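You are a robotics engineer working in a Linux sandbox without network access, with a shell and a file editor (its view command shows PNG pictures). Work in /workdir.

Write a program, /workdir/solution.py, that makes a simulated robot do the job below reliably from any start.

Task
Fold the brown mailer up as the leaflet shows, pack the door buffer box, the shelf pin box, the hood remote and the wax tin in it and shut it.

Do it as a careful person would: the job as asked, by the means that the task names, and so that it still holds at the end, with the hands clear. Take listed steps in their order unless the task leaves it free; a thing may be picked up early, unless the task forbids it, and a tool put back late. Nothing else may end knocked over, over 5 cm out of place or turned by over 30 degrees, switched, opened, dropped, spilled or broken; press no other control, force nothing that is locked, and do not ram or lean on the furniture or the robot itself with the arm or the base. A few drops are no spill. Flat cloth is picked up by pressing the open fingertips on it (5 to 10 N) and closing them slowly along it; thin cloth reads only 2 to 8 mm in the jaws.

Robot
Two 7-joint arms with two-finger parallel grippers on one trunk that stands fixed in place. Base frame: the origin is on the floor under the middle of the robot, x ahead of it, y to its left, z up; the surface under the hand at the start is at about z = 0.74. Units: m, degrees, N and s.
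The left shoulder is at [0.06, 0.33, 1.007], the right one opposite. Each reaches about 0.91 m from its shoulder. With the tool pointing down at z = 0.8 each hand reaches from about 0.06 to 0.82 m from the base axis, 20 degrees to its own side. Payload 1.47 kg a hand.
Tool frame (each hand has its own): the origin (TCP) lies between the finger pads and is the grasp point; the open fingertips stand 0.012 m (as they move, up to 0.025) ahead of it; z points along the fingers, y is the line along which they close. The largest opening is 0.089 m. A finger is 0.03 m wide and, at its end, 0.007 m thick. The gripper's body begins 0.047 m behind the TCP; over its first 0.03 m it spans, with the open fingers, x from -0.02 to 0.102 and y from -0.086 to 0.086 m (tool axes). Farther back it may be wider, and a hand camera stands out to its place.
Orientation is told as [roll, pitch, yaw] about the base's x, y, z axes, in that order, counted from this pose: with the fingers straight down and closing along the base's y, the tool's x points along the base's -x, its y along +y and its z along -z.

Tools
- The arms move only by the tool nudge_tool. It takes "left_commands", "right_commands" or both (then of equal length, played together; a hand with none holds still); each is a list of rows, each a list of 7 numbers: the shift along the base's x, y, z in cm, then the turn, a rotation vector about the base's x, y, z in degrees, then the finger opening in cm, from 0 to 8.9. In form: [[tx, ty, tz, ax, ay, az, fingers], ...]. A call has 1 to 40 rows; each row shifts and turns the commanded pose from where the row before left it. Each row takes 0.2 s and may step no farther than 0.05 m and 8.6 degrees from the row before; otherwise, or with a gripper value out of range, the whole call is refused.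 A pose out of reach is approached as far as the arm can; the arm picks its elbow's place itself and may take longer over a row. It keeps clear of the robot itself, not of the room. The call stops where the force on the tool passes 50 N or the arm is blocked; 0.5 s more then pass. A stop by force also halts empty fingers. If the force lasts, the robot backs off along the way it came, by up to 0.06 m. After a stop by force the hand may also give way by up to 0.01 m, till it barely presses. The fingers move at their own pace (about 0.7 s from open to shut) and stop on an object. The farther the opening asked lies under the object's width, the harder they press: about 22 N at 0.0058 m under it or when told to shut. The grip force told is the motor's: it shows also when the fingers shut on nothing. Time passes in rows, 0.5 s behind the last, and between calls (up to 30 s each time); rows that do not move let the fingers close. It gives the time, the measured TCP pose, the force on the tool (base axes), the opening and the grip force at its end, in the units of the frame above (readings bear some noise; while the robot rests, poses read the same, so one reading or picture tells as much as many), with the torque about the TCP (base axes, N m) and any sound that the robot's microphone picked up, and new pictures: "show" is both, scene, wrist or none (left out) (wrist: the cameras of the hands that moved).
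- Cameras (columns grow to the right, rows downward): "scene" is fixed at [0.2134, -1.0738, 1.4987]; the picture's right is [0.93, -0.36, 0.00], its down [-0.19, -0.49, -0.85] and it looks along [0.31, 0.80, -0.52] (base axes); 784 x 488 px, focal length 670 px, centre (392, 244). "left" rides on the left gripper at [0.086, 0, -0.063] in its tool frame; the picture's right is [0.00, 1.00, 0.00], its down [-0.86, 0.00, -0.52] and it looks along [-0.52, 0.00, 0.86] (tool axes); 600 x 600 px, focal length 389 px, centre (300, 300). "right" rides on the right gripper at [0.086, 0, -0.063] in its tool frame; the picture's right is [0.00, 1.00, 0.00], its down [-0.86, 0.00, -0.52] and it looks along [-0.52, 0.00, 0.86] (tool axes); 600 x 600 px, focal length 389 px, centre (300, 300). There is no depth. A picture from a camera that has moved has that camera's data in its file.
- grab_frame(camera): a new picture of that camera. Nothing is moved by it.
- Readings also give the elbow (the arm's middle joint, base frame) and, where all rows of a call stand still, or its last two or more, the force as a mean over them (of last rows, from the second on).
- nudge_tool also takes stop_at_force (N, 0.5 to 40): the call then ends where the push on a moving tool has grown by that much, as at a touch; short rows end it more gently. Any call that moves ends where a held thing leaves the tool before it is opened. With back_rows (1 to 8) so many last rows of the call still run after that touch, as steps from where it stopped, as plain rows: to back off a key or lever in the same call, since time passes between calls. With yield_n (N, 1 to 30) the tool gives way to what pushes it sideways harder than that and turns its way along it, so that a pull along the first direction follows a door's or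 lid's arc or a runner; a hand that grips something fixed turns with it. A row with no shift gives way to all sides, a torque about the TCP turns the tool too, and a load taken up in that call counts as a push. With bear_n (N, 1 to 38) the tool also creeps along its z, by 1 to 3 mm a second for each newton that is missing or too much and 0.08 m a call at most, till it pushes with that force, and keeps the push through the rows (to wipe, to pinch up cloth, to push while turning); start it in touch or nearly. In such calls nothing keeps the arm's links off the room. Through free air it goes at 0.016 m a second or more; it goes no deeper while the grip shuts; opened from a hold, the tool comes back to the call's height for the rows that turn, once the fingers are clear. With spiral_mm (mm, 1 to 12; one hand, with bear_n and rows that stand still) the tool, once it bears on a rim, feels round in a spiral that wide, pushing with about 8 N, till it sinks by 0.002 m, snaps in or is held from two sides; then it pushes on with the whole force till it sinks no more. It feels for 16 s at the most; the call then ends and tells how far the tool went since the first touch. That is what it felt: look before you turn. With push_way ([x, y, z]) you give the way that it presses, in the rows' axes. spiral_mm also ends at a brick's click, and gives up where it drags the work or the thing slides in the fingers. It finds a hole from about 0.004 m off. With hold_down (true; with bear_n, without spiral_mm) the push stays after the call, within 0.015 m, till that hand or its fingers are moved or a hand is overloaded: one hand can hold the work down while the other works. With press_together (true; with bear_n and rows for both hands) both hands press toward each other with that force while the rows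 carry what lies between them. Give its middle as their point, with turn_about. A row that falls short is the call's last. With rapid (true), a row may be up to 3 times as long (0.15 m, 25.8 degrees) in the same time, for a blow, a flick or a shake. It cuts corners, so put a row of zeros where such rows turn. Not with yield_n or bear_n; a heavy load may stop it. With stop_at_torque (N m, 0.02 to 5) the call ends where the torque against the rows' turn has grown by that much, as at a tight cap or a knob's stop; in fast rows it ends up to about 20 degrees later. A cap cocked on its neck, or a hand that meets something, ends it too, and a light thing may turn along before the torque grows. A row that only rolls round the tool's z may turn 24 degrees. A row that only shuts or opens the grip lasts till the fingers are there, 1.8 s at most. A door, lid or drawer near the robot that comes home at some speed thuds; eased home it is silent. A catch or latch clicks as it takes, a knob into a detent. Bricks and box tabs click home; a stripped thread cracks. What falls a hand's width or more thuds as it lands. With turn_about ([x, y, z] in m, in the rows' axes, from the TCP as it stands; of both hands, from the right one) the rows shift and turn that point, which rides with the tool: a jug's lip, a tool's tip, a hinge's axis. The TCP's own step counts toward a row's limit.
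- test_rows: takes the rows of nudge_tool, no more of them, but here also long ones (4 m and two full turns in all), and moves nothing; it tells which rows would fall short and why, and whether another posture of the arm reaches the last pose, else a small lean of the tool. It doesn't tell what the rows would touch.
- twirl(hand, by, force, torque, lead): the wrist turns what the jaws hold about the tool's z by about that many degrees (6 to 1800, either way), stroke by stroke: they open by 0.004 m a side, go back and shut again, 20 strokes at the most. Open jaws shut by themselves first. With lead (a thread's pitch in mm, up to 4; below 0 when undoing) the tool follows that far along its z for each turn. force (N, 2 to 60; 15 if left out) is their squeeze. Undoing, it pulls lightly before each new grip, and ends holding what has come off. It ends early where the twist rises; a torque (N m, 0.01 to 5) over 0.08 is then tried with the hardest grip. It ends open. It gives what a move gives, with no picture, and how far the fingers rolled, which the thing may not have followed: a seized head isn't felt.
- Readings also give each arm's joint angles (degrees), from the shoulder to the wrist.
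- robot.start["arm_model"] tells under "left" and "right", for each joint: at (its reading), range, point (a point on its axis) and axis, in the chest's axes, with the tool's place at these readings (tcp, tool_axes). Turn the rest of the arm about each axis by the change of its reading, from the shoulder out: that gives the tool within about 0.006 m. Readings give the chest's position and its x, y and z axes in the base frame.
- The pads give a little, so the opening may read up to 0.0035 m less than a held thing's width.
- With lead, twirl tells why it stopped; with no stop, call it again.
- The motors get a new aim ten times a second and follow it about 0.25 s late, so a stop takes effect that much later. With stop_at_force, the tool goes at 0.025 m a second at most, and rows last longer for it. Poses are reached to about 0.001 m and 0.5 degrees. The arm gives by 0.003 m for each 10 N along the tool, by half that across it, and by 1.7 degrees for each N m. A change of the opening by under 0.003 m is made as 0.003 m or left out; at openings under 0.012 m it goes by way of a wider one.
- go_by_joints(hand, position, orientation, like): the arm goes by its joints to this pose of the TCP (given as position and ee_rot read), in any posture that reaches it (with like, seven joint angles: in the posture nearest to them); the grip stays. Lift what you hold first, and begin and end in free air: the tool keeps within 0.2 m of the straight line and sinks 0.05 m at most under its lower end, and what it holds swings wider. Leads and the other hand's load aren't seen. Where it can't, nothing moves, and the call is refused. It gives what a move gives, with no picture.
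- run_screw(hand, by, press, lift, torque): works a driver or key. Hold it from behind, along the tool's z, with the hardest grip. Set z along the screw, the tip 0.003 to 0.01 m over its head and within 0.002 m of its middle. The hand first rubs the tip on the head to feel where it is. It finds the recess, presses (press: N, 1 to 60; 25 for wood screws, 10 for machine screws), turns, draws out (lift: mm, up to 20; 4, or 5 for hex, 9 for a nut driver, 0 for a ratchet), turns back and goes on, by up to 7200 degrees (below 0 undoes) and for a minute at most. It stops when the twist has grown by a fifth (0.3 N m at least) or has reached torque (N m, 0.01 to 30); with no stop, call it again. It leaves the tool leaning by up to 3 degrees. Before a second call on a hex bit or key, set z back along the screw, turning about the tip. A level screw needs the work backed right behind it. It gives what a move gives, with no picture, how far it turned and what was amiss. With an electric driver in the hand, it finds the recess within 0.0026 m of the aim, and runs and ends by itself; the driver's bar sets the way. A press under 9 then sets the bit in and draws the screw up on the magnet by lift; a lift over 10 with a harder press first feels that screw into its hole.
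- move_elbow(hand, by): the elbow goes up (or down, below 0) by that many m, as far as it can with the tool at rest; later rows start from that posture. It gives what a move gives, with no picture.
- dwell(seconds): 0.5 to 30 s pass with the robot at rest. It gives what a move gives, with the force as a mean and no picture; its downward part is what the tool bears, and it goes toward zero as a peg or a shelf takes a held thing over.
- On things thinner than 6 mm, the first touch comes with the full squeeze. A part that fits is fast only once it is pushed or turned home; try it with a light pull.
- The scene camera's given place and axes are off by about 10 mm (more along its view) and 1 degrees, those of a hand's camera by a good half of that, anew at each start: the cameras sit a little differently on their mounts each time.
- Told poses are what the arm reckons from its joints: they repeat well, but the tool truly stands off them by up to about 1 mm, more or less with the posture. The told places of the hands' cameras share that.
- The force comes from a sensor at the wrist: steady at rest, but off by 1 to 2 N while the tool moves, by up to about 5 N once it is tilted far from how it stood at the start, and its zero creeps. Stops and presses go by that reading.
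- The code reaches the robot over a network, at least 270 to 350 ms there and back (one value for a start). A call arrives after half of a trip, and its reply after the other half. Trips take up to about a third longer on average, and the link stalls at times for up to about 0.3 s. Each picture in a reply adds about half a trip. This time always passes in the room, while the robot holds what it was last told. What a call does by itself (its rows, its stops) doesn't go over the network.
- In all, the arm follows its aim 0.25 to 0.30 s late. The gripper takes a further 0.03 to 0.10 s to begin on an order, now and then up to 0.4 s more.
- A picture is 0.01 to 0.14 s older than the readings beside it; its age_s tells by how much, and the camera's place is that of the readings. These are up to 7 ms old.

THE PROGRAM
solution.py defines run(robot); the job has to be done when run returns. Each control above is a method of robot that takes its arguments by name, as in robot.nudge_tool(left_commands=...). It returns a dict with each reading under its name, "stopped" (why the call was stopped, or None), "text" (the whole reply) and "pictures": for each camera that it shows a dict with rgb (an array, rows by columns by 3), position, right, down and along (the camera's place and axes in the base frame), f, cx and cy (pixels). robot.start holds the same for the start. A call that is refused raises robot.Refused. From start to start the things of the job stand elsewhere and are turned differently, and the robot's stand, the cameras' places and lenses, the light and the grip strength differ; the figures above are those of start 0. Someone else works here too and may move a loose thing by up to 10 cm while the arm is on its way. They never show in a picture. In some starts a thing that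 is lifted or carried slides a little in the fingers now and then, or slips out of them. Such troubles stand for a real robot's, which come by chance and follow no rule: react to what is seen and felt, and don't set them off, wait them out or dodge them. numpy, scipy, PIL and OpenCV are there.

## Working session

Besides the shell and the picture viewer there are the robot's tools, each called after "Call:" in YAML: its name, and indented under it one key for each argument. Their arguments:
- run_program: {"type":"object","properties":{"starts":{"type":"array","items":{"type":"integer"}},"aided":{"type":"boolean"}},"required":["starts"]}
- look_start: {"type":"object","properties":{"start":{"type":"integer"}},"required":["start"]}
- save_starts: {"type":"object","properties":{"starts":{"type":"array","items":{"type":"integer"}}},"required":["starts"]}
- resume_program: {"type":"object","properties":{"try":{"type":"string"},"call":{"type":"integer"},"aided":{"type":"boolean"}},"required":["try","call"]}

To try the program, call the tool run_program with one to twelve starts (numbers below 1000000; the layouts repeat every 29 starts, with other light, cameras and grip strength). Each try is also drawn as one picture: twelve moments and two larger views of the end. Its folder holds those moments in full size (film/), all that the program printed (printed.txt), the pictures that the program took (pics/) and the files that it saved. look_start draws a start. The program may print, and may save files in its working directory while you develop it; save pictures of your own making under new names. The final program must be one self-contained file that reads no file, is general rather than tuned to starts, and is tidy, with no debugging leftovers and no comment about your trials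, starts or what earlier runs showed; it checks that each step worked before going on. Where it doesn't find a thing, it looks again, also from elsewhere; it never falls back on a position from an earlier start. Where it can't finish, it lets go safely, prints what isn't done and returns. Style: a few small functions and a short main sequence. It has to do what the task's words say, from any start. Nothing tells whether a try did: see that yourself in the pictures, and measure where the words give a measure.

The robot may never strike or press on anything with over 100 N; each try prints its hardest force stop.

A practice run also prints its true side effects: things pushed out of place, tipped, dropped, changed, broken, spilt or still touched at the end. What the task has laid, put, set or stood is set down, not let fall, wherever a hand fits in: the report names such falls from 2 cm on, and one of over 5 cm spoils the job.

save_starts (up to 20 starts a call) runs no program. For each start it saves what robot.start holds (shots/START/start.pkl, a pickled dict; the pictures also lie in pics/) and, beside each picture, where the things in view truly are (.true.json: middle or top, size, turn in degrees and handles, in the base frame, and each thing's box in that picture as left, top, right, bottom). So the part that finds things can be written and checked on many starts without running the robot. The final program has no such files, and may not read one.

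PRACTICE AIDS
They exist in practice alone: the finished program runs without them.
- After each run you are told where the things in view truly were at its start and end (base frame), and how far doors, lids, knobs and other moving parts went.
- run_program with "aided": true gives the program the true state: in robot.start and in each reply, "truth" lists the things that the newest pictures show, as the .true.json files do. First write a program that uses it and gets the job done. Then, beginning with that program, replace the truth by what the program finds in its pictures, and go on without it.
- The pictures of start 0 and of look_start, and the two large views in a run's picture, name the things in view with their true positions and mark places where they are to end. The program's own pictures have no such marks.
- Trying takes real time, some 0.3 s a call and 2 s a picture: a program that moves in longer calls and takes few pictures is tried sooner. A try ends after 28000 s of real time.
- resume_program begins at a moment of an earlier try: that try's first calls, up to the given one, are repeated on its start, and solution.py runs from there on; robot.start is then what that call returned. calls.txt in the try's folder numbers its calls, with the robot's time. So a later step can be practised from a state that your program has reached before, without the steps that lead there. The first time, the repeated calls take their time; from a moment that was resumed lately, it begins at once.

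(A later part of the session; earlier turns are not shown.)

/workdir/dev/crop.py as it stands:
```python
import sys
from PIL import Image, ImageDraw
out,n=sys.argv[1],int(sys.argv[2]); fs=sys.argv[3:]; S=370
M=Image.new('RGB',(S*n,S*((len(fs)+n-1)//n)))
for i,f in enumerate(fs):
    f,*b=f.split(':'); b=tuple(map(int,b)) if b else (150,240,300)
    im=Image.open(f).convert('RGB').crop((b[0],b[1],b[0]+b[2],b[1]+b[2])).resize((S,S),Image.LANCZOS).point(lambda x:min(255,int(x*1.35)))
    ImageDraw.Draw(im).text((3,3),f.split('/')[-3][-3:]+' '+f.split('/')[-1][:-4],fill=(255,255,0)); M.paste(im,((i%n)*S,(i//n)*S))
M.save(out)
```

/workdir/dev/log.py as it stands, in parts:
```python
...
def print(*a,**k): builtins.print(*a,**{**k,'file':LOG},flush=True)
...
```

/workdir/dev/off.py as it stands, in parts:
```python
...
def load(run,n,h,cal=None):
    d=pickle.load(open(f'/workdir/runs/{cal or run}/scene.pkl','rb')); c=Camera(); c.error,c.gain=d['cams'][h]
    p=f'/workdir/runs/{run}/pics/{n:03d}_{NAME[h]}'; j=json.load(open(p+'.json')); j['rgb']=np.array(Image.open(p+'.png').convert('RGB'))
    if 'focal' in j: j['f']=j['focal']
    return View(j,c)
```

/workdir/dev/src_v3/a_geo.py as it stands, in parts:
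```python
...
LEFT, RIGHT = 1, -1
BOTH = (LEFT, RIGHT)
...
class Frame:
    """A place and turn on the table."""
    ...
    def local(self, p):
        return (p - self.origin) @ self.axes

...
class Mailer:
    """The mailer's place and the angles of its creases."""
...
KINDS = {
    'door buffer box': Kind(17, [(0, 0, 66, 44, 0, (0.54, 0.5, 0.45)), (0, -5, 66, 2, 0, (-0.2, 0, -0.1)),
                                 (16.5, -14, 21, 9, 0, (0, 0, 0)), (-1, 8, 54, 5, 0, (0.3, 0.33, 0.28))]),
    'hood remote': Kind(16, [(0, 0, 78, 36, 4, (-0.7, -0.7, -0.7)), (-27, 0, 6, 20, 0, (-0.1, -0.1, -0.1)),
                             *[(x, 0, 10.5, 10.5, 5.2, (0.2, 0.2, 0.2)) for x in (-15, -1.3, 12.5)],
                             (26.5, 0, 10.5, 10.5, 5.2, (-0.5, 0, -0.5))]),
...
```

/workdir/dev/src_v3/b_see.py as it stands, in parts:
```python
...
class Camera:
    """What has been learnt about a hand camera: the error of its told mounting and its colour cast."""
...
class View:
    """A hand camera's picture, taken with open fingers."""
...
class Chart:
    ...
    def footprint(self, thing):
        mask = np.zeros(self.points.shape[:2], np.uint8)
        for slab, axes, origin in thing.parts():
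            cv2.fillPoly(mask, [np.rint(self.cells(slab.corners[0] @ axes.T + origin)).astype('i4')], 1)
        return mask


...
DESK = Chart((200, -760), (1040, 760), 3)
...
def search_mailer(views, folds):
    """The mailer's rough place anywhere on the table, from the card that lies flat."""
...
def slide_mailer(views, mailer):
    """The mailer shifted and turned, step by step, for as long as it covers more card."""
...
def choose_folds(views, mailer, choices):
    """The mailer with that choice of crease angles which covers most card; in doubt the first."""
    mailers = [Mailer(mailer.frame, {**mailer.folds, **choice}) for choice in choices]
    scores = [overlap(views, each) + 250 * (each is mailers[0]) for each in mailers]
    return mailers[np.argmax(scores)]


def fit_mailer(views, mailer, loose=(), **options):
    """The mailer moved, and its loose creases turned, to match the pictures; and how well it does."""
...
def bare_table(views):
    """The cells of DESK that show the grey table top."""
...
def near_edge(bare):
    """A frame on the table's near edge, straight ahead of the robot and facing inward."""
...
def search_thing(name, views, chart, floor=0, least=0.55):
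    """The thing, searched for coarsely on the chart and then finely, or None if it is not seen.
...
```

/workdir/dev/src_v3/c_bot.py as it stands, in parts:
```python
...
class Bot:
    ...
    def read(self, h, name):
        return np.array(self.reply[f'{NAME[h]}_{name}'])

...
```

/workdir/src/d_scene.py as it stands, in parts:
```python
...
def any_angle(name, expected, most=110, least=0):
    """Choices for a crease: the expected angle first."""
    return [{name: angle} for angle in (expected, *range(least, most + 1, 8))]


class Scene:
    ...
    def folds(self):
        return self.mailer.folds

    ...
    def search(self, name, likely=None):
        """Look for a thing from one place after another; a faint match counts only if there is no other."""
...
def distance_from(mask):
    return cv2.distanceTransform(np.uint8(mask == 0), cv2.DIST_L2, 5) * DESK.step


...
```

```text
truly, at the start (base frame, m): brown mailer middle [0.545, -0.095, 0.741], turned -70.0 degrees; door buffer box middle [0.531, -0.394, 0.748], turned 154.0 degrees; brown mailer inside top [0.549, -0.093, 0.743], turned -70.0 degrees; shelf pin box middle [0.601, 0.21, 0.749], turned -32.0 degrees; hood remote middle [0.683, -0.39, 0.748], turned -73.0 degrees; wax tin middle [0.602, 0.342, 0.749], turned -28.0 degrees; brown mailer right front ear middle [0.503, -0.239, 0.741], turned to -0.0 degrees (shut 90.0, open 0.0); brown mailer front wall middle [0.461, -0.126, 0.741], turned to 0.0 degrees (shut 90.0, open 0.0); brown mailer left inner wall middle [0.477, 0.092, 0.741], turned to 0.0 degrees (shut 90.0, open 0.0); brown mailer left wall top middle [0.489, 0.06, 0.741], turned to 0.0 degrees (shut 90.0, open 0.0); brown mailer left outer wall middle [0.501, 0.027, 0.741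], turned to -0.0 degrees (shut 90.0, open 0.0); brown mailer left front ear middle [0.42, -0.012, 0.741], turned to -0.0 degrees (shut 90.0, open 0.0); brown mailer right outer wall middle [0.59, -0.217, 0.741], turned to -0.0 degrees (shut 90.0, open 0.0); brown mailer left back ear middle [0.587, 0.05, 0.741], turned to 0.0 degrees (shut 90.0, open 0.0); brown mailer right wall top middle [0.602, -0.25, 0.741], turned to 0.0 degrees (shut 90.0, open 0.0); brown mailer right inner wall middle [0.614, -0.282, 0.741], turned to 0.0 degrees (shut 90.0, open 0.0)
truly, at the end (base frame, m): brown mailer right wall top middle [0.608, -0.123, 0.804], turned to 93.6 degrees (shut 90.0, open 0.0); brown mailer left wall top middle [0.503, 0.036, 0.804], turned to 90.5 degrees (shut 90.0, open 0.0); brown mailer right lid wing middle [0.604, -0.116, 0.779], turned to 89.0 degrees (shut 90.0, open 0.0); brown mailer right outer wall middle [0.61, -0.125, 0.773], turned to 89.6 degrees (shut 90.0, open 0.0); brown mailer right inner wall middle [0.606, -0.119, 0.773], turned to 85.8 degrees (shut 90.0, open 0.0); brown mailer left lid wing middle [0.508, 0.03, 0.779], turned to 89.1 degrees (shut 90.0, open 0.0); brown mailer left outer wall middle [0.502, 0.039, 0.773], turned to 89.6 degrees (shut 90.0, open 0.0); brown mailer lid middle [0.556, -0.043, 0.802], turned to 91.3 degrees (shut 90.0, open 0.0); brown mailer left inner wall middle [0.505, 0.033, 0.773], turned to 88.8 degrees (shut 90.0, open 0.0); brown mailer front wall middle [0.506, -0.076, 0.773], turned to 89.3 degrees (shut 90.0, open 0.0); brown mailer tuck flap middle [0.509, -0.074, 0.772], turned to 88.3 degrees (shut 90.0, open 0.0); brown mailer back wall middle [0.604, -0.011, 0.773], turned to 91.0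 degrees (shut 90.0, open 0.0)
truly, parts that move: brown mailer right front ear turns from 90 (shut) to 0 (open) degrees: -0 at the start, -2.3 to 138.1 on the way, 89.5 at the end; brown mailer front wall turns from 90 (shut) to 0 (open) degrees: 0 at the start, 0 to 135.9 on the way, 89.3 at the end; brown mailer left inner wall turns from 90 (shut) to 0 (open) degrees: 0 at the start, 0 to 108.2 on the way, 88.8 at the end; brown mailer left wall top turns from 90 (shut) to 0 (open) degrees: 0 at the start, -0.8 to 98.3 on the way, 90.5 at the end; brown mailer left outer wall turns from 90 (shut) to 0 (open) degrees: -0 at the start, -0.2 to 90.4 on the way, 89.6 at the end; brown mailer left front ear turns from 90 (shut) to 0 (open) degrees: -0 at the start, -2.3 to 135.2 on the way, 89.5 at the end; brown mailer right outer wall turns from 90 (shut) to 0 (open) degrees: -0 at the start, -0.1 to 90.4 on the way, 89.6 at the end; brown mailer left back ear turns from 90 (shut) to 0 (open) degrees: 0 at the start, -2.4 to 132.5 on the way, 89.5 at the end
The mailer is folded, packed and shut.

start 760: the program ran to its end; ended at 1352 s after 519 calls; force stops 0; side effects: none; picture: runs/115_start760/film.png
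truly, at the start (base frame, m): brown mailer middle [0.532, -0.042, 0.741], turned -75.0 degrees; door buffer box middle [0.696, -0.26, 0.748], turned -138.0 degrees; brown mailer inside top [0.536, -0.041, 0.743], turned -75.0 degrees; shelf pin box middle [0.773, 0.246, 0.749], turned 151.0 degrees; hood remote middle [0.556, -0.349, 0.748], turned -87.0 degrees; wax tin middle [0.585, 0.206, 0.749], turned 22.0 degrees; brown mailer left inner wall middle [0.481, 0.15, 0.741], turned to 0.0 degrees (shut 90.0, open 0.0); brown mailer left wall top middle [0.489, 0.117, 0.741], turned to 0.0 degrees (shut 90.0, open 0.0); brown mailer left outer wall middle [0.498, 0.083, 0.741], turned to -0.0 degrees (shut 90.0, open 0.0); brown mailer left front ear middle [0.415, 0.052, 0.741], turned to -0.0 degrees (shut 90.0, open 0.0); brown mailer left back ear middle [0.587, 0.098, 0.741], turned to 0.0 degrees (shut 90.0, open 0.0); brown mailer right front ear middle [0.477, -0.182, 0.741], turned to -0.0 degrees (shut 90.0, open 0.0); brown mailer front wall middle [0.445, -0.066, 0.741], turned to 0.0 degrees (shut 90.0, open 0.0); brown mailer left lid wing middle [0.678, 0.111, 0.741], turned to 0.0 degrees (shut 90.0, open 0.0); brown mailer back wall middle [0.62, -0.019, 0.741], turned to -0.0 degrees (shut 90.0, open 0.0); brown mailer right wall top middle [0.574, -0.202, 0.741], turned to 0.0 degrees (shut 90.0, open 0.0)
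truly, at the end (base frame, m): brown mailer right wall top middle [0.489, -0.139, 0.804], turned to 92.9 degrees (shut 90.0, open 0.0); brown mailer left wall top middle [0.494, 0.051, 0.804], turned to 93.6 degrees (shut 90.0, open 0.0); brown mailer right outer wall middle [0.489, -0.143, 0.773], turned to 89.6 degrees (shut 90.0, open 0.0); brown mailer right lid wing middle [0.49, -0.132, 0.779], turned to 89.0 degrees (shut 90.0, open 0.0); brown mailer left outer wall middle [0.494, 0.054, 0.773], turned to 89.6 degrees (shut 90.0, open 0.0); brown mailer left lid wing middle [0.494, 0.043, 0.779], turned to 89.0 degrees (shut 90.0, open 0.0); brown mailer right inner wall middle [0.489, -0.136, 0.773], turned to 86.4 degrees (shut 90.0, open 0.0); brown mailer left inner wall middle [0.494, 0.047, 0.773], turned to 85.8 degrees (shut 90.0, open 0.0); brown mailer lid middle [0.492, -0.044, 0.802], turned to 91.2 degrees (shut 90.0, open 0.0); brown mailer back wall middle [0.55, -0.046, 0.773], turned to 91.1 degrees (shut 90.0, open 0.0); brown mailer front wall middle [0.432, -0.043, 0.773], turned to 89.3 degrees (shut 90.0, open 0.0); brown mailer tuck flap middle [0.435, -0.043, 0.772], turned to 88.4 degrees (shut 90.0, open 0.0)
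truly, parts that move: brown mailer left inner wall turns from 90 (shut) to 0 (open) degrees: 0 at the start, 0 to 108.1 on the way, 85.8 at the end; brown mailer left wall top turns from 90 (shut) to 0 (open) degrees: 0 at the start, -0.6 to 99.2 on the way, 93.6 at the end; brown mailer left outer wall turns from 90 (shut) to 0 (open) degrees: -0 at the start, -0.3 to 90.4 on the way, 89.6 at the end; brown mailer left front ear turns from 90 (shut) to 0 (open) degrees: -0 at the start, -2.8 to 135.4 on the way, 89.5 at the end; brown mailer left back ear turns from 90 (shut) to 0 (open) degrees: 0 at the start, -2.4 to 134.8 on the way, 89.5 at the end; brown mailer right front ear turns from 90 (shut) to 0 (open) degrees: -0 at the start, -2.8 to 134.9 on the way, 89.5 at the end; brown mailer front wall turns from 90 (shut) to 0 (open) degrees: 0 at the start, 0 to 136.3 on the way, 89.3 at the end; brown mailer left lid wing turns from 90 (shut) to 0 (open) degrees: 0 at the start, 0 to 165.4 on the way, 89 at the end
The mailer is folded, packed and shut.

start 761: the program ran to its end; ended at 1249 s after 481 calls; force stops 0; side effects: none; picture: runs/115_start761/film.png
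truly, at the start (base frame, m): brown mailer middle [0.573, -0.035, 0.741], turned -84.0 degrees; door buffer box middle [0.721, -0.308, 0.748], turned 104.0 degrees; brown mailer inside top [0.577, -0.035, 0.743], turned -84.0 degrees; shelf pin box middle [0.549, 0.44, 0.749], turned -102.0 degrees; hood remote middle [0.485, -0.267, 0.748], turned 22.0 degrees; wax tin middle [0.578, 0.306, 0.749], turned 178.0 degrees; brown mailer left front ear middle [0.472, 0.077, 0.741], turned to -0.0 degrees (shut 90.0, open 0.0); brown mailer left inner wall middle [0.553, 0.163, 0.741], turned to 0.0 degrees (shut 90.0, open 0.0); brown mailer left wall top middle [0.557, 0.129, 0.741], turned to 0.0 degrees (shut 90.0, open 0.0); brown mailer left outer wall middle [0.56, 0.094, 0.741], turned to -0.0 degrees (shut 90.0, open 0.0); brown mailer right front ear middle [0.496, -0.164, 0.741], turned to -0.0 degrees (shut 90.0, open 0.0); brown mailer front wall middle [0.483, -0.044, 0.741], turned to 0.0 degrees (shut 90.0, open 0.0); brown mailer left back ear middle [0.65, 0.094, 0.741], turned to 0.0 degrees (shut 90.0, open 0.0); brown mailer right wall top middle [0.589, -0.199, 0.741], turned to 0.0 degrees (shut 90.0, open 0.0); brown mailer right outer wall middle [0.585, -0.164, 0.741], turned to -0.0 degrees (shut 90.0, open 0.0); brown mailer right inner wall middle [0.592, -0.233, 0.741], turned to 0.0 degrees (shut 90.0, open 0.0)
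truly, at the end (base frame, m): brown mailer right wall top middle [0.496, -0.122, 0.804], turned to 93.0 degrees (shut 90.0, open 0.0); brown mailer left wall top middle [0.493, 0.068, 0.804], turned to 92.2 degrees (shut 90.0, open 0.0); brown mailer right outer wall middle [0.496, -0.125, 0.773], turned to 89.6 degrees (shut 90.0, open 0.0); brown mailer right lid wing middle [0.496, -0.114, 0.779], turned to 89.0 degrees (shut 90.0, open 0.0); brown mailer left outer wall middle [0.493, 0.072, 0.773], turned to 89.6 degrees (shut 90.0, open 0.0); brown mailer left lid wing middle [0.493, 0.061, 0.779], turned to 89.0 degrees (shut 90.0, open 0.0); brown mailer right inner wall middle [0.496, -0.118, 0.773], turned to 86.3 degrees (shut 90.0, open 0.0); brown mailer left inner wall middle [0.493, 0.065, 0.773], turned to 87.1 degrees (shut 90.0, open 0.0); brown mailer lid middle [0.494, -0.027, 0.802], turned to 91.2 degrees (shut 90.0, open 0.0); brown mailer back wall middle [0.553, -0.026, 0.773], turned to 91.1 degrees (shut 90.0, open 0.0); brown mailer front wall middle [0.435, -0.028, 0.773], turned to 89.2 degrees (shut 90.0, open 0.0); brown mailer tuck flap middle [0.438, -0.028, 0.772], turned to 88.4 degrees (shut 90.0, open 0.0)
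truly, parts that move: brown mailer left front ear turns from 90 (shut) to 0 (open) degrees: -0 at the start, -1.4 to 135.2 on the way, 89.5 at the end; brown mailer left inner wall turns from 90 (shut) to 0 (open) degrees: 0 at the start, 0 to 108.2 on the way, 87.1 at the end; brown mailer left wall top turns from 90 (shut) to 0 (open) degrees: 0 at the start, -0.7 to 98.3 on the way, 92.2 at the end; brown mailer left outer wall turns from 90 (shut) to 0 (open) degrees: -0 at the start, -0.1 to 90.4 on the way, 89.6 at the end; brown mailer right front ear turns from 90 (shut) to 0 (open) degrees: -0 at the start, -1.4 to 135.5 on the way, 89.5 at the end; brown mailer front wall turns from 90 (shut) to 0 (open) degrees: 0 at the start, 0 to 135.2 on the way, 89.2 at the end; brown mailer left back ear turns from 90 (shut) to 0 (open) degrees: 0 at the start, -2.5 to 133.9 on the way, 89.5 at the end; brown mailer right wall top turns from 90 (shut) to 0 (open) degrees: 0 at the start, -0.6 to 99 on the way, 93 at the end
The mailer is folded, packed and shut.
```

```bash
cd /workdir; cmp solution.py dev/final_v4.py && echo same; cat dev/last.py dev/seq.py; python3 dev/last.py 115; head -5 runs/115_start759/calls.txt
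```

```text
same
import glob,json,sys,subprocess
fs=[];ends=[]
for d in sorted(glob.glob(f'/workdir/runs/{sys.argv[1]}_start*')):
    c=[p for p in sorted(glob.glob(d+'/pics/*.json')) if '/000_' not in p and (j:=json.load(open(p)))['right'][1]>0.95 and 1.06<j['position'][2]<1.085]
    fs.append(c[-1][:-5]+'.png:150:0:300'); print(d[-3:],len(c),c[-1][-14:],len(glob.glob(d+'/pics/*.png')))
subprocess.run(['python3','dev/crop.py','/tmp/m.png','4',*fs])
import sys,json; sys.path.insert(0,'/workdir/dev'); from li import pics
import numpy as np
d='/workdir/runs/'+sys.argv[1]; P=pics(d); T={int(l.split()[0]):float(l.split()[1]) for l in open(d+'/calls.txt') if l[0].isdigit()}
print(' | '.join(f"{k} {T[k]:.0f}s {p.split('/')[-1][:5]} {(np.array(json.load(open(p[:-4]+'.json'))['position'])*1000-(0,0,740)).round().astype(int).tolist()}".replace(', ',',') for k,p in P.items() if int(sys.argv[2])<=T[k]<=int(sys.argv[3]) and 'left' in p or int(sys.argv[2])<=T[k]<=int(sys.argv[3]) and k-1 not in P))
750 5 /538_left.json 92
751 5 /500_left.json 87
752 5 /482_left.json 82
753 5 /521_left.json 91
754 5 /456_left.json 76
755 5 /488_left.json 81
756 5 /499_left.json 84
757 5 /484_left.json 82
758 5 /508_left.json 85
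759 4 /420_left.json 118
760 5 /546_left.json 96
761 5 /506_left.json 91
1 0.9 s nudge_tool
2 2.6 s go_by_joints
3 3.6 s nudge_tool
4 5.7 s go_by_joints
5 7.0 s nudge_tool
```

View /workdir/runs/115_start759/film.png

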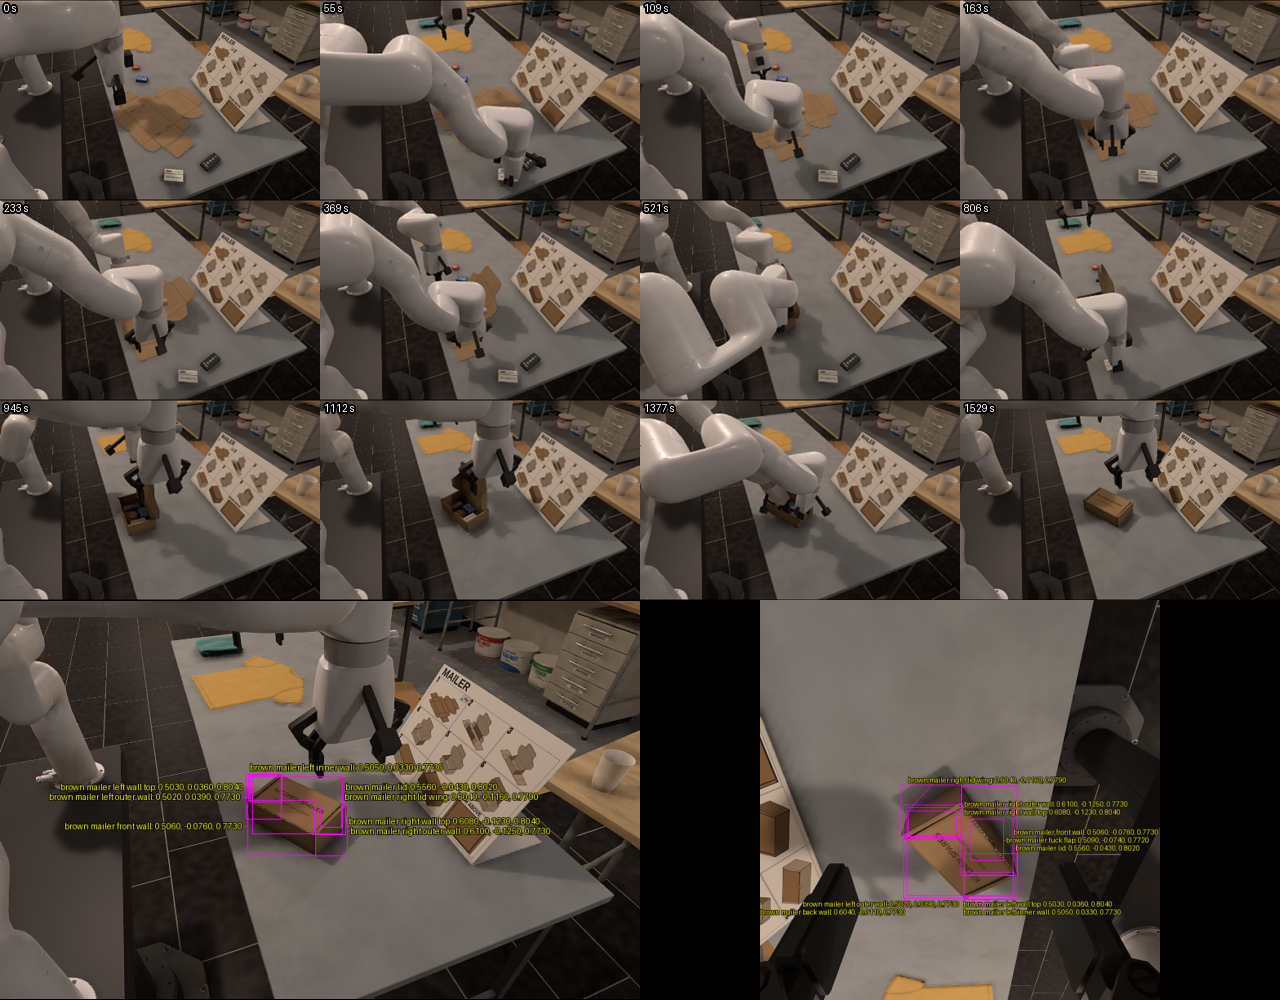

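View /tmp/m.png

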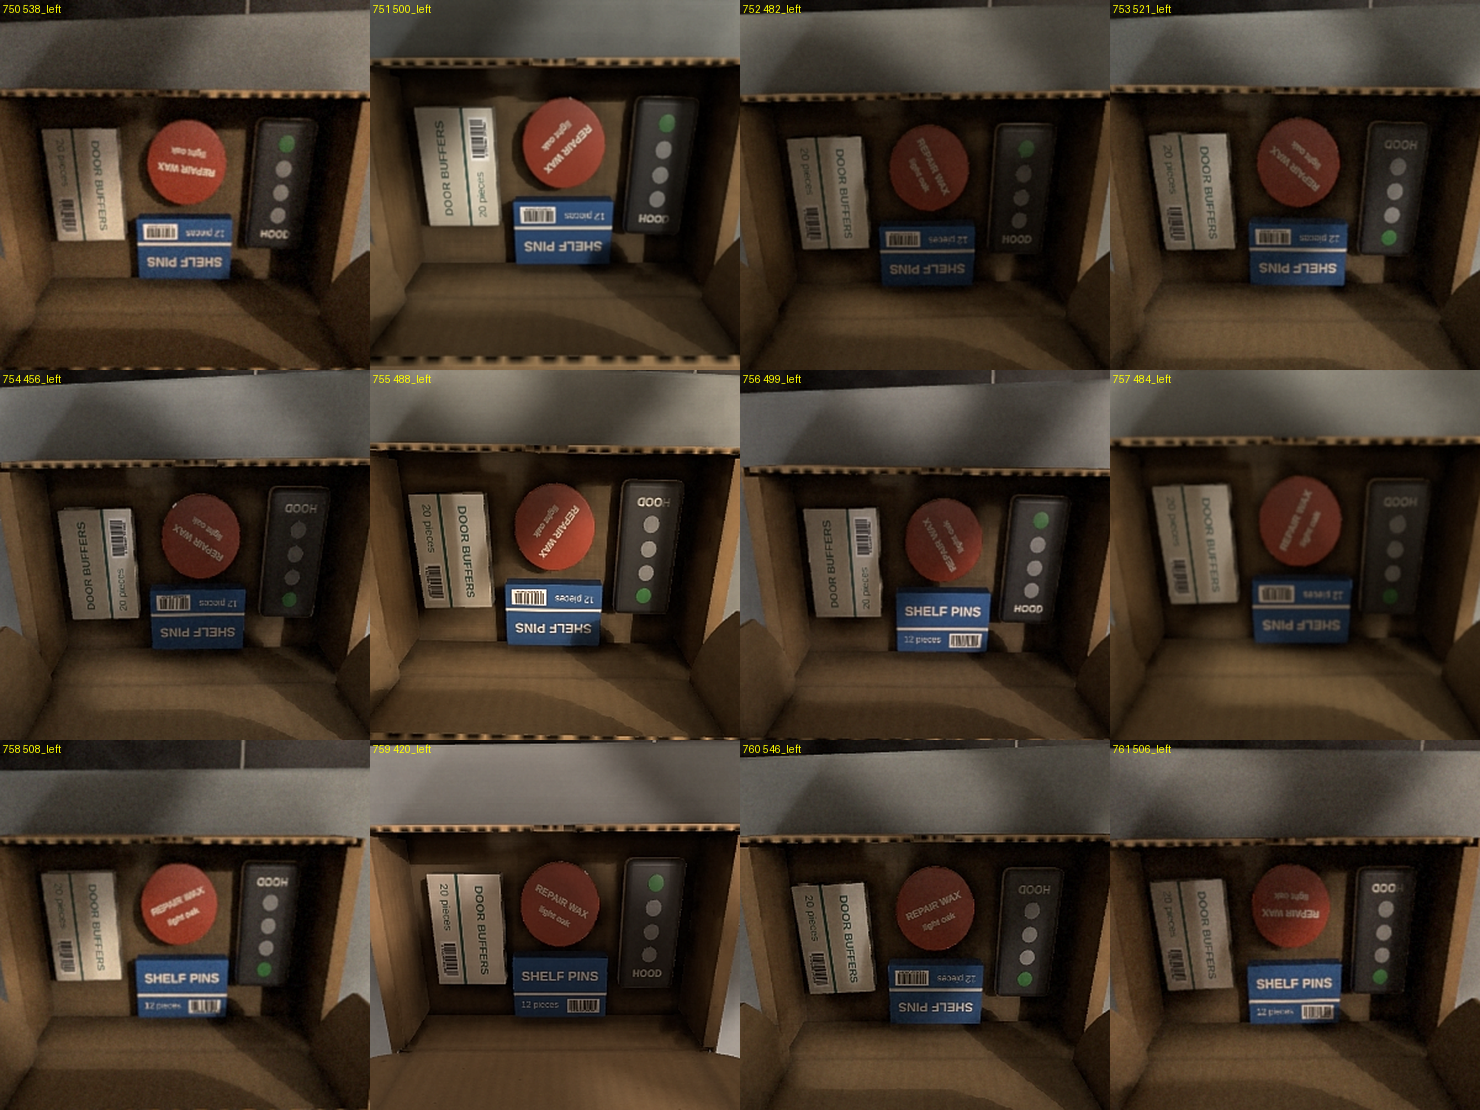

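```bash
cd /workdir; python3 dev/seq.py 115_start759 930 1530; awk '$2>985 && $2<1130' runs/115_start759/calls.txt | tr '\n' ';' | sed 's/ s / /g; s/nudge_tool/n/g'
```

```text
369 945s 420_l [428,-61,334] | 373 959s 424_l [504,279,404] | 380 975s 431_r [505,-403,403] | 391 1024s 443_l [504,280,404] | 393 1027s 445_l [504,280,404] | 398 1036s 450_l [503,280,404] | 402 1044s 454_l [514,287,404] | 404 1045s 456_l [514,287,404] | 409 1055s 462_l [514,287,404] | 413 1062s 466_l [530,289,404] | 415 1064s 468_l [530,289,404] | 420 1074s 473_l [529,289,404] | 430 1112s 484_l [543,293,404] | 432 1114s 486_l [543,293,404] | 437 1124s 491_l [543,294,404] | 441 1132s 495_l [544,295,404] | 443 1134s 497_l [544,295,404] | 448 1144s 502_l [543,295,404] | 459 1179s 514_l [557,300,404] | 462 1188s 517_l [492,-80,334] | 464 1197s 519_l [558,303,404] | 466 1205s 521_l [558,304,404] | 471 1215s 526_l [558,304,404] | 475 1222s 530_l [558,304,404] | 477 1224s 532_l [558,304,404] | 482 1235s 538_l [558,304,404] | 496 1270s 552_l [500,-80,332] | 499 1281s 555_l [562,308,401] | 501 1287s 557_l [563,308,401] | 506 1297s 562_l [562,308,401] | 519 1330s 576_l [500,-79,334] | 522 1342s 579_l [563,309,403] | 524 1348s 581_l [563,309,402] | 529 1358s 586_l [563,309,403] | 542 1390s 600_l [503,-80,333] | 545 1402s 603_l [563,309,401] | 547 1408s 605_l [563,309,401] | 552 1418s 610_l [563,309,402] | 565 1451s 624_l [502,-78,332] | 568 1462s 627_l [564,311,404] | 570 1468s 629_l [564,311,404] | 575 1478s 634_l [563,311,404] | 588 1512s 647_l [564,313,404] | 595 1528s 655_l [564,315,404]
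383 1001.1 n;384 1003.2 n;385 1006.5 n;386 1008.5 n;387 1010.7 n;388 1012.3 n;389 1020.6 n;390 1023.5 go_by_joints;391 1023.8 grab_frame;392 1024.3 grab_frame;393 1026.6 grab_frame;394 1029.3 n;395 1031.4 n;396 1032.8 n;397 1035.7 n;398 1036.1 grab_frame;399 1038.3 n;400 1040.0 n;401 1043.4 n;402 1043.7 grab_frame;403 1044.3 grab_frame;404 1045.3 grab_frame;405 1048.3 n;406 1050.4 n;407 1051.8 n;408 1054.7 n;409 1055.0 grab_frame;410 1057.2 n;411 1058.9 n;412 1062.2 n;413 1062.5 grab_frame;414 1063.1 grab_frame;415 1064.1 grab_frame;416 1067.2 n;417 1069.2 n;418 1070.7 n;419 1073.6 n;420 1073.9 grab_frame;421 1081.9 n;422 1084.5 n;423 1092.7 n;424 1096.0 n;425 1098.0 n;426 1099.6 n;427 1101.5 n;428 1110.1 n;429 1111.5 go_by_joints;430 1111.9 grab_frame;431 1112.4 grab_frame;432 1114.4 grab_frame;433 1117.5 n;434 1119.7 n;435 1121.2 n;436 1124.1 n;437 1124.4 grab_frame;438 1126.5 n;439 1128.2 n;
```

```bash
cd /workdir; P=runs/115_start759/pics; python3 dev/crop.py /tmp/m.png 4 $P/517_left.png:100:0:380 $P/552_left.png:100:0:380 $P/576_left.png:100:0:380 $P/600_left.png:100:0:380 $P/624_left.png:100:0:380 $P/445_left.png:100:100:400 $P/450_left.png:100:100:400 $P/456_left.png:100:100:400 $P/462_left.png:100:100:400 $P/468_left.png:100:100:400 $P/473_left.png:100:100:400 $P/484_left.png:100:100:400
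```

```text
(no output)
```

View /tmp/m.png

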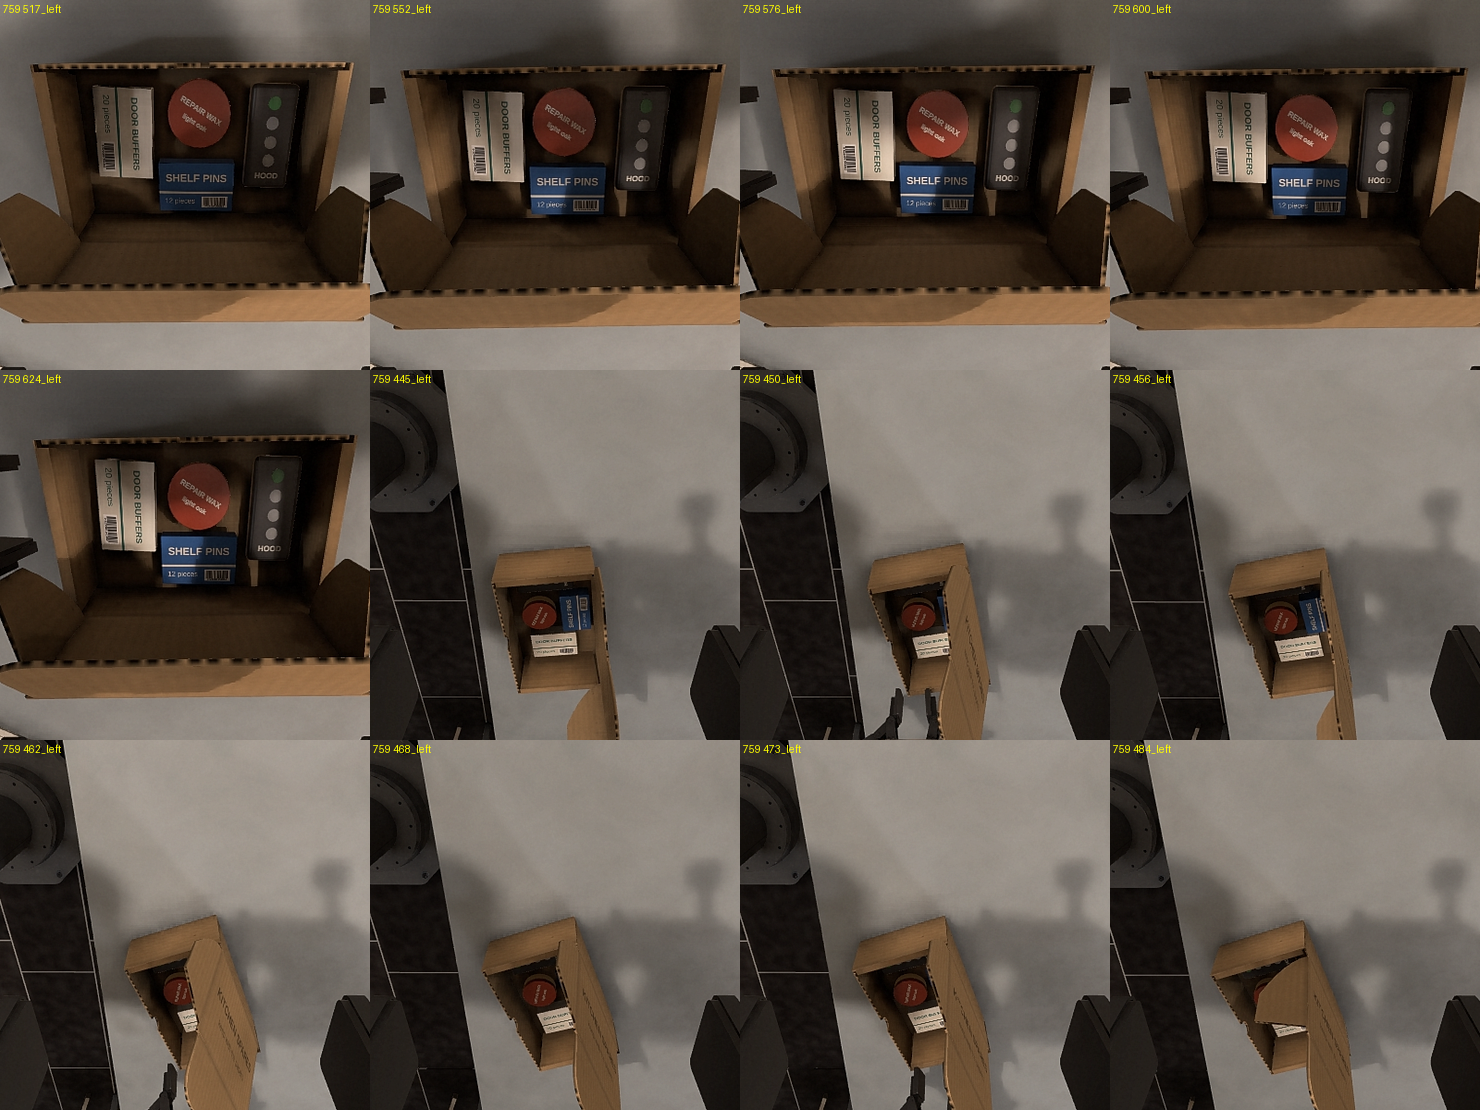

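```bash
cd /workdir; ls dev/*.py | tr '\n' ' '; echo; cat dev/li.py; python3 - <<'E'
import glob,re
for d in sorted(glob.glob('runs/*_start*')):
    n=int(d.split('/')[1][:3])
    if n not in (108,113,114): continue
    L=open(d+'/log.txt').read().split('\n'); o=[];on=False
    for l in L:
        if 'fold_wing' in l: on=True
        if not on: continue
        if l.startswith('#') and 'err' in l:
            g=lambda k:(re.search(r' %s=(-?\d+(?:/-?\d+)?)'%k,l) or [0,'0'])[1].replace('/-99','')
            o.append(f"[l{g('l')} R{g('wiR')} L{g('wiL')}]")
        m=re.search(r'hold \d+ d=([\d.]+)',l)
        if m: o.append('d'+m[1])
        if 'look_in' in l: break
    print(d[-3:],*o)
E
```

```text
dev/clear.py dev/crop.py dev/e.py dev/e1.py dev/e2.py dev/e3.py dev/ed.py dev/final_v1.py dev/final_v2.py dev/final_v3.py dev/final_v4.py dev/geo.py dev/hand.py dev/items.py dev/items_data.py dev/jumps.py dev/kin.py dev/last.py dev/li.py dev/lib.py dev/lid.py dev/log.py dev/mont.py dev/o2.py dev/off.py dev/ortho.py dev/pack.py dev/raise.py dev/roll.py dev/roll2.py dev/seq.py dev/steps.py dev/sum.py dev/summ.py dev/t.py dev/t1.py dev/t2.py dev/t3.py dev/t4.py dev/t5.py dev/tv.py dev/tv2.py dev/tv3.py dev/tv4.py dev/x.py dev/x_old13.py 
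# the look_in pictures of a run, with the truths
import glob,json,os,sys,pickle
import numpy as np
def pics(d):
    g=[int(l.split()[0]) for l in open(d+'/calls.txt') if 'grab_frame' in l]
    p=sorted(x for x in glob.glob(d+'/pics/*.png') if '/000_' not in x)
    assert len(g)==len(p),(len(g),len(p))
    return dict(zip(g,p))
def looks(run):
    out=[]
    for d in sorted(glob.glob(f'/workdir/runs/{run}_start*')):
        P=pics(d)
        for l in open(d+'/log.txt'):
            if 'look_in' in l:
                n=int(l.split()[1]); k=[k for k in P if k<=n][-3]; out.append((d,k,n,P[k]))
    return out
if __name__=='__main__': print(' '.join(x[3] for x in looks(sys.argv[1])))
694 d0.4 [l1/1 R88/86 L0] d0.4 [l2/2 R88/86 L88/86] d0.3 [l2/1 R83/86 L85/86] [l1/1 R80/86 L84/86]
695 d0.2 [l1/1 R89/86 L0] d1.0 [l2/1 R88/86 L84/87] d0.4 [l4/3 R85/86 L81/87] [l3/3 R83/86 L78/87]
696 d0.1 [l-1/-2 R88/87 L0] d0.7 [l-1/-1 R88/87 L74/83] d0.4 [l0 R89/87 L71/83] [l0 R89/87 L64/83]
697 d0.3 [l1/0 R82/86 L0] d0.5 [l0 R81/85 L79/85] d0.6 [l3/3 R81/85 L75/85] [l3/3 R80/85 L70/85]
698 d0.2 [l0 R87/85 L0] d0.4 [l0 R88/85 L81/84] d0.6 [l0 R84/85 L79/84] [l0 R80/85 L78/84]
716 d0.4 [l1/0 R89/87 L0] d0.6 [l1/0 R91/87 L89/85] d0.3 [l3/3 R87/87 L82/85] [l3/3 R83/87 L79/85]
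717 d0.5 [l2/1 R87/86 L0] d0.3 [l3/1 R87/86 L81/86] d0.4 [l3/2 R84/86 L78/86] [l2/2 R82/86 L75/86]
721 d0.3 [l2/2 R88/84 L0] d0.5 [l3/2 R89/84 L58/59] d0.4 [l3/2 R89/84 L87/86] d0.4 [l2/2 R83/84 L88/86] [l2/2 R79/84 L86/86]
736 d0.1 [l0 R88/87 L0] d0.5 [l0 R89/87 L91/86] d1.1 [l0 R89/87 L90/86] [l0 R88/87 L90/86]
737 d0.2 [l2/1 R83/86 L0] d0.3 [l3/1 R84/86 L89/86] d0.4 [l2/1 R82/86 L83/86] [l2/1 R81/86 L80/86]
738 d0.2 [l0 R87/86 L0] d0.3 [l0 R86/86 L80/86] d0.2 [l0 R82/86 L79/86] [l0 R81/86 L78/86]
739 d1.1 [l3/2 R89/86 L0] d0.8 [l2/2 R92/86 L91/85] d0.7 [l3/2 R88/86 L89/85] [l2/2 R82/86 L85/85]
740 d0.3 [l2/0 R89/87 L0] d0.2 [l2/0 R89/87 L90/89] d0.2 [l3/1 R86/87 L90/88] [l3/1 R85/87 L91/88]
741 d0.5 [l3/1 R85/86 L0] d0.7 [l2/1 R83/86 L91/86] d0.7 [l2/2 R79/86 L85/86] [l2/2 R73/86 L82/86]
742 d0.7 [l2/0 R85/85 L0] d0.3 [l1/1 R85/85 L80/86] d0.5 [l4/3 R82/85 L77/86] [l4/3 R81/85 L75/86]
743 d0.1 [l1/0 R82/86 L0] d0.3 [l1/0 R80/85 L80/86] d0.5 [l4/3 R82/85 L78/86] [l4/3 R83/85 L76/86]
744 d0.3 [l4/2 R86/86 L0] d0.1 [l3/2 R85/86 L80/85] d0.2 [l3/2 R86/86 L75/85] [l2/2 R83/86 L73/85]
747 d0.3 [l0 R87/85 L0] d0.3 [l1/0 R87/85 L82/86] d0.4 [l3/3 R83/85 L80/86] [l3/3 R79/85 L78/86]
748 d0.5 [l3/0 R87/86 L0] d0.2 [l2/0 R86/86 L90/87] d0.1 [l2/1 R85/86 L84/87] [l2/1 R83/86 L80/87]
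749
749 d0.2 [l0 R83/82 L0] d0.1 [l0 R83/82 L76/80] d0.2 [l0/3 R80/82 L70/80] [l0/3 R80/82 L68/80]
```

```bash
cd /workdir; cat dev/off.py | head -30; grep -l "scene.pkl" dev/*.py; P=runs/115_start759/pics; ls $P | head -20 | tr '\n' ' '; python3 dev/crop.py /tmp/m.png 3 $P/424_left.png:100:150:350 $P/425_right.png:100:150:350 $P/431_right.png:100:150:350 $P/443_left.png:100:150:350 $P/444_right.png:100:150:350 $P/450_left.png:100:150:350; awk '$1>=372 && $1<=398' runs/115_start759/calls.txt | tr '\n' ';' | sed 's/ s / /g; s/nudge_tool/n/g'
```

```text
import sys,json,pickle,glob
from PIL import Image
exec(''.join(open(f).read() for f in sorted(glob.glob('/workdir/src/*.py'))))
np.set_printoptions(precision=2,suppress=True,linewidth=200)
Frame.__repr__ = lambda s: f'F({s.x:.1f},{s.y:.1f},{s.yaw:.1f})'
def load(run,n,h,cal=None):
    d=pickle.load(open(f'/workdir/runs/{cal or run}/scene.pkl','rb')); c=Camera(); c.error,c.gain=d['cams'][h]
    p=f'/workdir/runs/{run}/pics/{n:03d}_{NAME[h]}'; j=json.load(open(p+'.json')); j['rgb']=np.array(Image.open(p+'.png').convert('RGB'))
    if 'focal' in j: j['f']=j['focal']
    return View(j,c)
dev/log.py
dev/off.py
dev/t2.py
dev/t3.py
dev/t4.py
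000_left.json 000_left.png 000_right.json 000_right.png 000_scene.json 000_scene.png 007_left.json 007_left.png 008_right.json 008_right.png 011_left.json 011_left.png 012_right.json 012_right.png 014_left.json 014_left.png 015_right.json 015_right.png 019_right.json 019_right.png 372 958.8 go_by_joints;373 959.1 grab_frame;374 959.6 grab_frame;375 965.2 grab_frame;376 968.2 n;377 970.5 n;378 972.0 n;379 974.9 n;380 975.2 grab_frame;381 983.5 n;382 984.5 n;383 1001.1 n;384 1003.2 n;385 1006.5 n;386 1008.5 n;387 1010.7 n;388 1012.3 n;389 1020.6 n;390 1023.5 go_by_joints;391 1023.8 grab_frame;392 1024.3 grab_frame;393 1026.6 grab_frame;394 1029.3 n;395 1031.4 n;396 1032.8 n;397 1035.7 n;398 1036.1 grab_frame;
```

View /tmp/m.png

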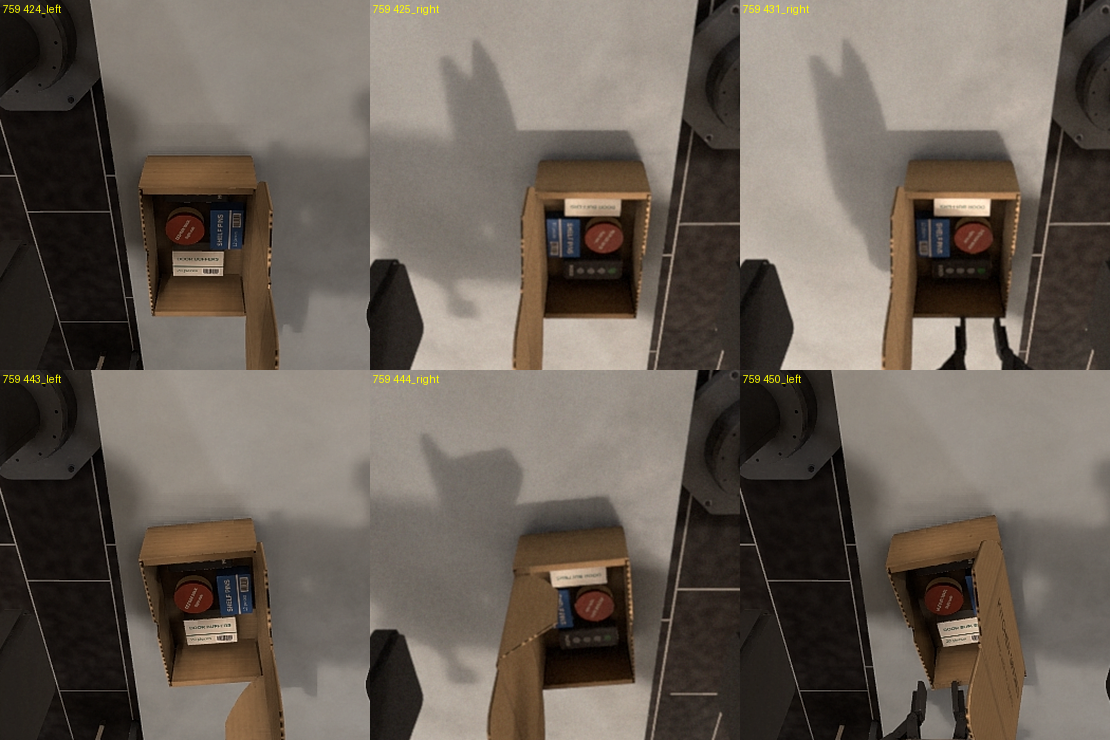

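```bash
cd /workdir; cat > dev/mkscene.py <<'E'
# scene.pkl for an unaided run, from its survey pictures
import sys; exec(open('/workdir/dev/off.py').read())
d='/workdir/runs/'+sys.argv[1]; cams={h:Camera() for h in BOTH}; views=[]
for p in [x for x in sorted(glob.glob(d+'/pics/*.png')) if '/000_' not in x][:6]:
    j=json.load(open(p[:-4]+'.json')); j['rgb']=np.array(Image.open(p).convert('RGB'))
    if 'focal' in j: j['f']=j['focal']
    views.append(View(j,cams[LEFT if 'left' in p[-10:] else RIGHT]))
m,seen=fit_mailer(views,search_mailer(views,{}),calibrate=True,reaches=(24,16,10,6,4,3,3))
things=[search_thing(n,views,DESK) for n in KINDS]; bare=bare_table(views); e=near_edge(bare)
table=bare|(distance_from(sum(DESK.footprint(x) for x in (m,*things)))<25)&(e.local(DESK.points)[...,0]>0)
pickle.dump(dict(cams={h:(c.error,c.gain) for h,c in cams.items()},edge=(e.x,e.yaw),table=np.packbits(table)),open(d+'/scene.pkl','wb')); print(m.frame,seen,e)
E
python3 dev/mkscene.py 115_start759; n=$(grep -m1 fold_wing runs/113_start748/trace.txt | cut -d' ' -f1); awk -v a=$((n-8)) -v b=$((n+9)) '$1>=a && $1<=b' runs/113_start748/trace.txt | cut -c1-150 | sed 's/ q\[[^]]*\]*//g'
cat > dev/tv5.py <<'E'
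exec(open('/workdir/dev/off.py').read())
R='115_start759'; box={'front':90,'back':90,**{(n,s):89 for n in ('front ear','back ear','outer','top','inner') for s in BOTH}}
m=Mailer(Frame(490,-62,0),box)
for a,wr in ((424,0),(443,86),(454,86),(466,86),(484,86)):
    v=[load(R,a,LEFT),load(R,a+1,RIGHT)]
    ch=[any_angle('lid',1),any_angle(('wing',LEFT),86*(a>480)),any_angle(('wing',RIGHT),wr),any_angle('tuck',1,least=-28)]
    m=Mailer(m.frame,{**m.folds,**{k:x for e in ch for k,x in e[0].items()}})
    for _ in range(3):
        for e in ch: m=choose_folds(v,m,e)
        m,seen=fit_mailer(v,slide_mailer(v,m),[n for n,x in m.folds.items() if x])
    print(a,m.frame,round(seen,2),{k:round(m.folds[k]) for k in ('lid',('wing',1),('wing',-1),'tuck')})
E
python3 dev/tv5.py
```

```text
F(545.3,-93.5,20.0) 0.9644870349492672 F(390.0,0.0,0.2)
404 t1005 travel<look_in |L [21.7 -0.6 257.8] F[-0.7 0.1 -0.2] w89 T[-0.2 -0.5] 0.4 toR=94 toL=93 b=89 f=89 iR=86 iL=86
406 t1015 travel<park |L [10.6 255.6 316.8] F[-0.4 -0. 0.] w89 |R [14.9 -254.8 327.3] F[-0.1 -0.2 -0.2] w89
407 t1017 travel<park |L [11. 255.2 326.7] F[-0.3 -0.2 -0.3] w89 |R [14.9 -254.8 327.3] F[-0.2 -0.2 -0.2] w89
411 t1028 travel<park |L [-14.8 255.6 104.2] F[-0.3 -0.1 -0.2] w36 T[-0.3 -0.7] 0.4 toL=93 oL=90 feL=90 iL=86 beL=90 f=89 b=89
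412 t1030 hold_box<fold_wing |L [-27.3 105.9 74.5] F[-0.1 -0.2 0.] w36 T[-0.3 -0.7] 0.4 toL=93 feL=90 oL=90 iL=86 beL=90 f=89 
413 t1032 hold_box<fold_wing |L [-26.7 105.8 64.] F[-3.2 1.2 9.3] w37 T[-0.3 -0.7] 0.4 toL=93 feL=90 oL=90 iL=86 beL=90 f=89 b
414 t1034 bear<hold_box |L [-28. 105.8 63.5] F[-2.7 -1.2 29.5] w38 T[-0.3 -0.7] 0.4 toL=93 feL=90 oL=90 iL=86 beL=90 f=89 b=89
416 t1043 travel<park |l [-28. 105.9 63.5] F[-1.8 -1. 27.7] w38 |R [-14.8 -255.3 103.8] F[0. -0.3 -0.1] w0 T[-0.3 -0.7] -0.6 
417 t1048 fold_wing<fold_flaps |l [-28. 106. 63.5] F[-1.9 -0.9 27.9] w38 |R [89.7 -126. 119.6] F[0.2 -0.3 -0.3] w0 T[-0.3
418 t1056 fold_wing<fold_flaps |l [-28.2 107.2 63.4] F[-2.6 0.1 27.5] w38 |R [39.2 -52.6 123.2] F[-1.6 -0.9 -1.2] w0 T[-1
419 t1059 fold_wing<fold_flaps |l [-28.4 106.6 63.2] F[-2.2 -1.2 27.6] w38 |R [23.9 -111.9 118.4] F[0. -0.5 -0.1] w0 T[-1
420 t1061 fold_wing |l [-28.3 106.6 63.2] F[-1.4 -1.4 26.5] w38 |R [4.2 -170.6 137.8] F[0.2 -0.1 -0.3] w0 T[-1.3 -0.7] -0
421 t1063 let_up<fold_wing stopped in r |L [-27.9 106.8 64.4] F[0.4 0.2 1.4] w35 T[-1.3 -0.7] -0.6 toL=93 feL=90 oL=90 iL=86 b
424 F(491.4,-61.4,-0.5) 0.93 {'lid': 1, ('wing', 1): 0, ('wing', -1): 0, 'tuck': -1}
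443 F(502.0,-57.5,6.2) 0.91 {'lid': 1, ('wing', 1): 0, ('wing', -1): 70, 'tuck': 0}
454 F(517.3,-58.3,12.5) 0.95 {'lid': 5, ('wing', 1): 0, ('wing', -1): 69, 'tuck': -1}
466 F(532.4,-56.8,19.3) 0.94 {'lid': 6, ('wing', 1): 0, ('wing', -1): 85, 'tuck': 0}
484 F(532.4,-56.3,19.9) 0.95 {'lid': 3, ('wing', 1): 93, ('wing', -1): 84, 'tuck': 2}
```

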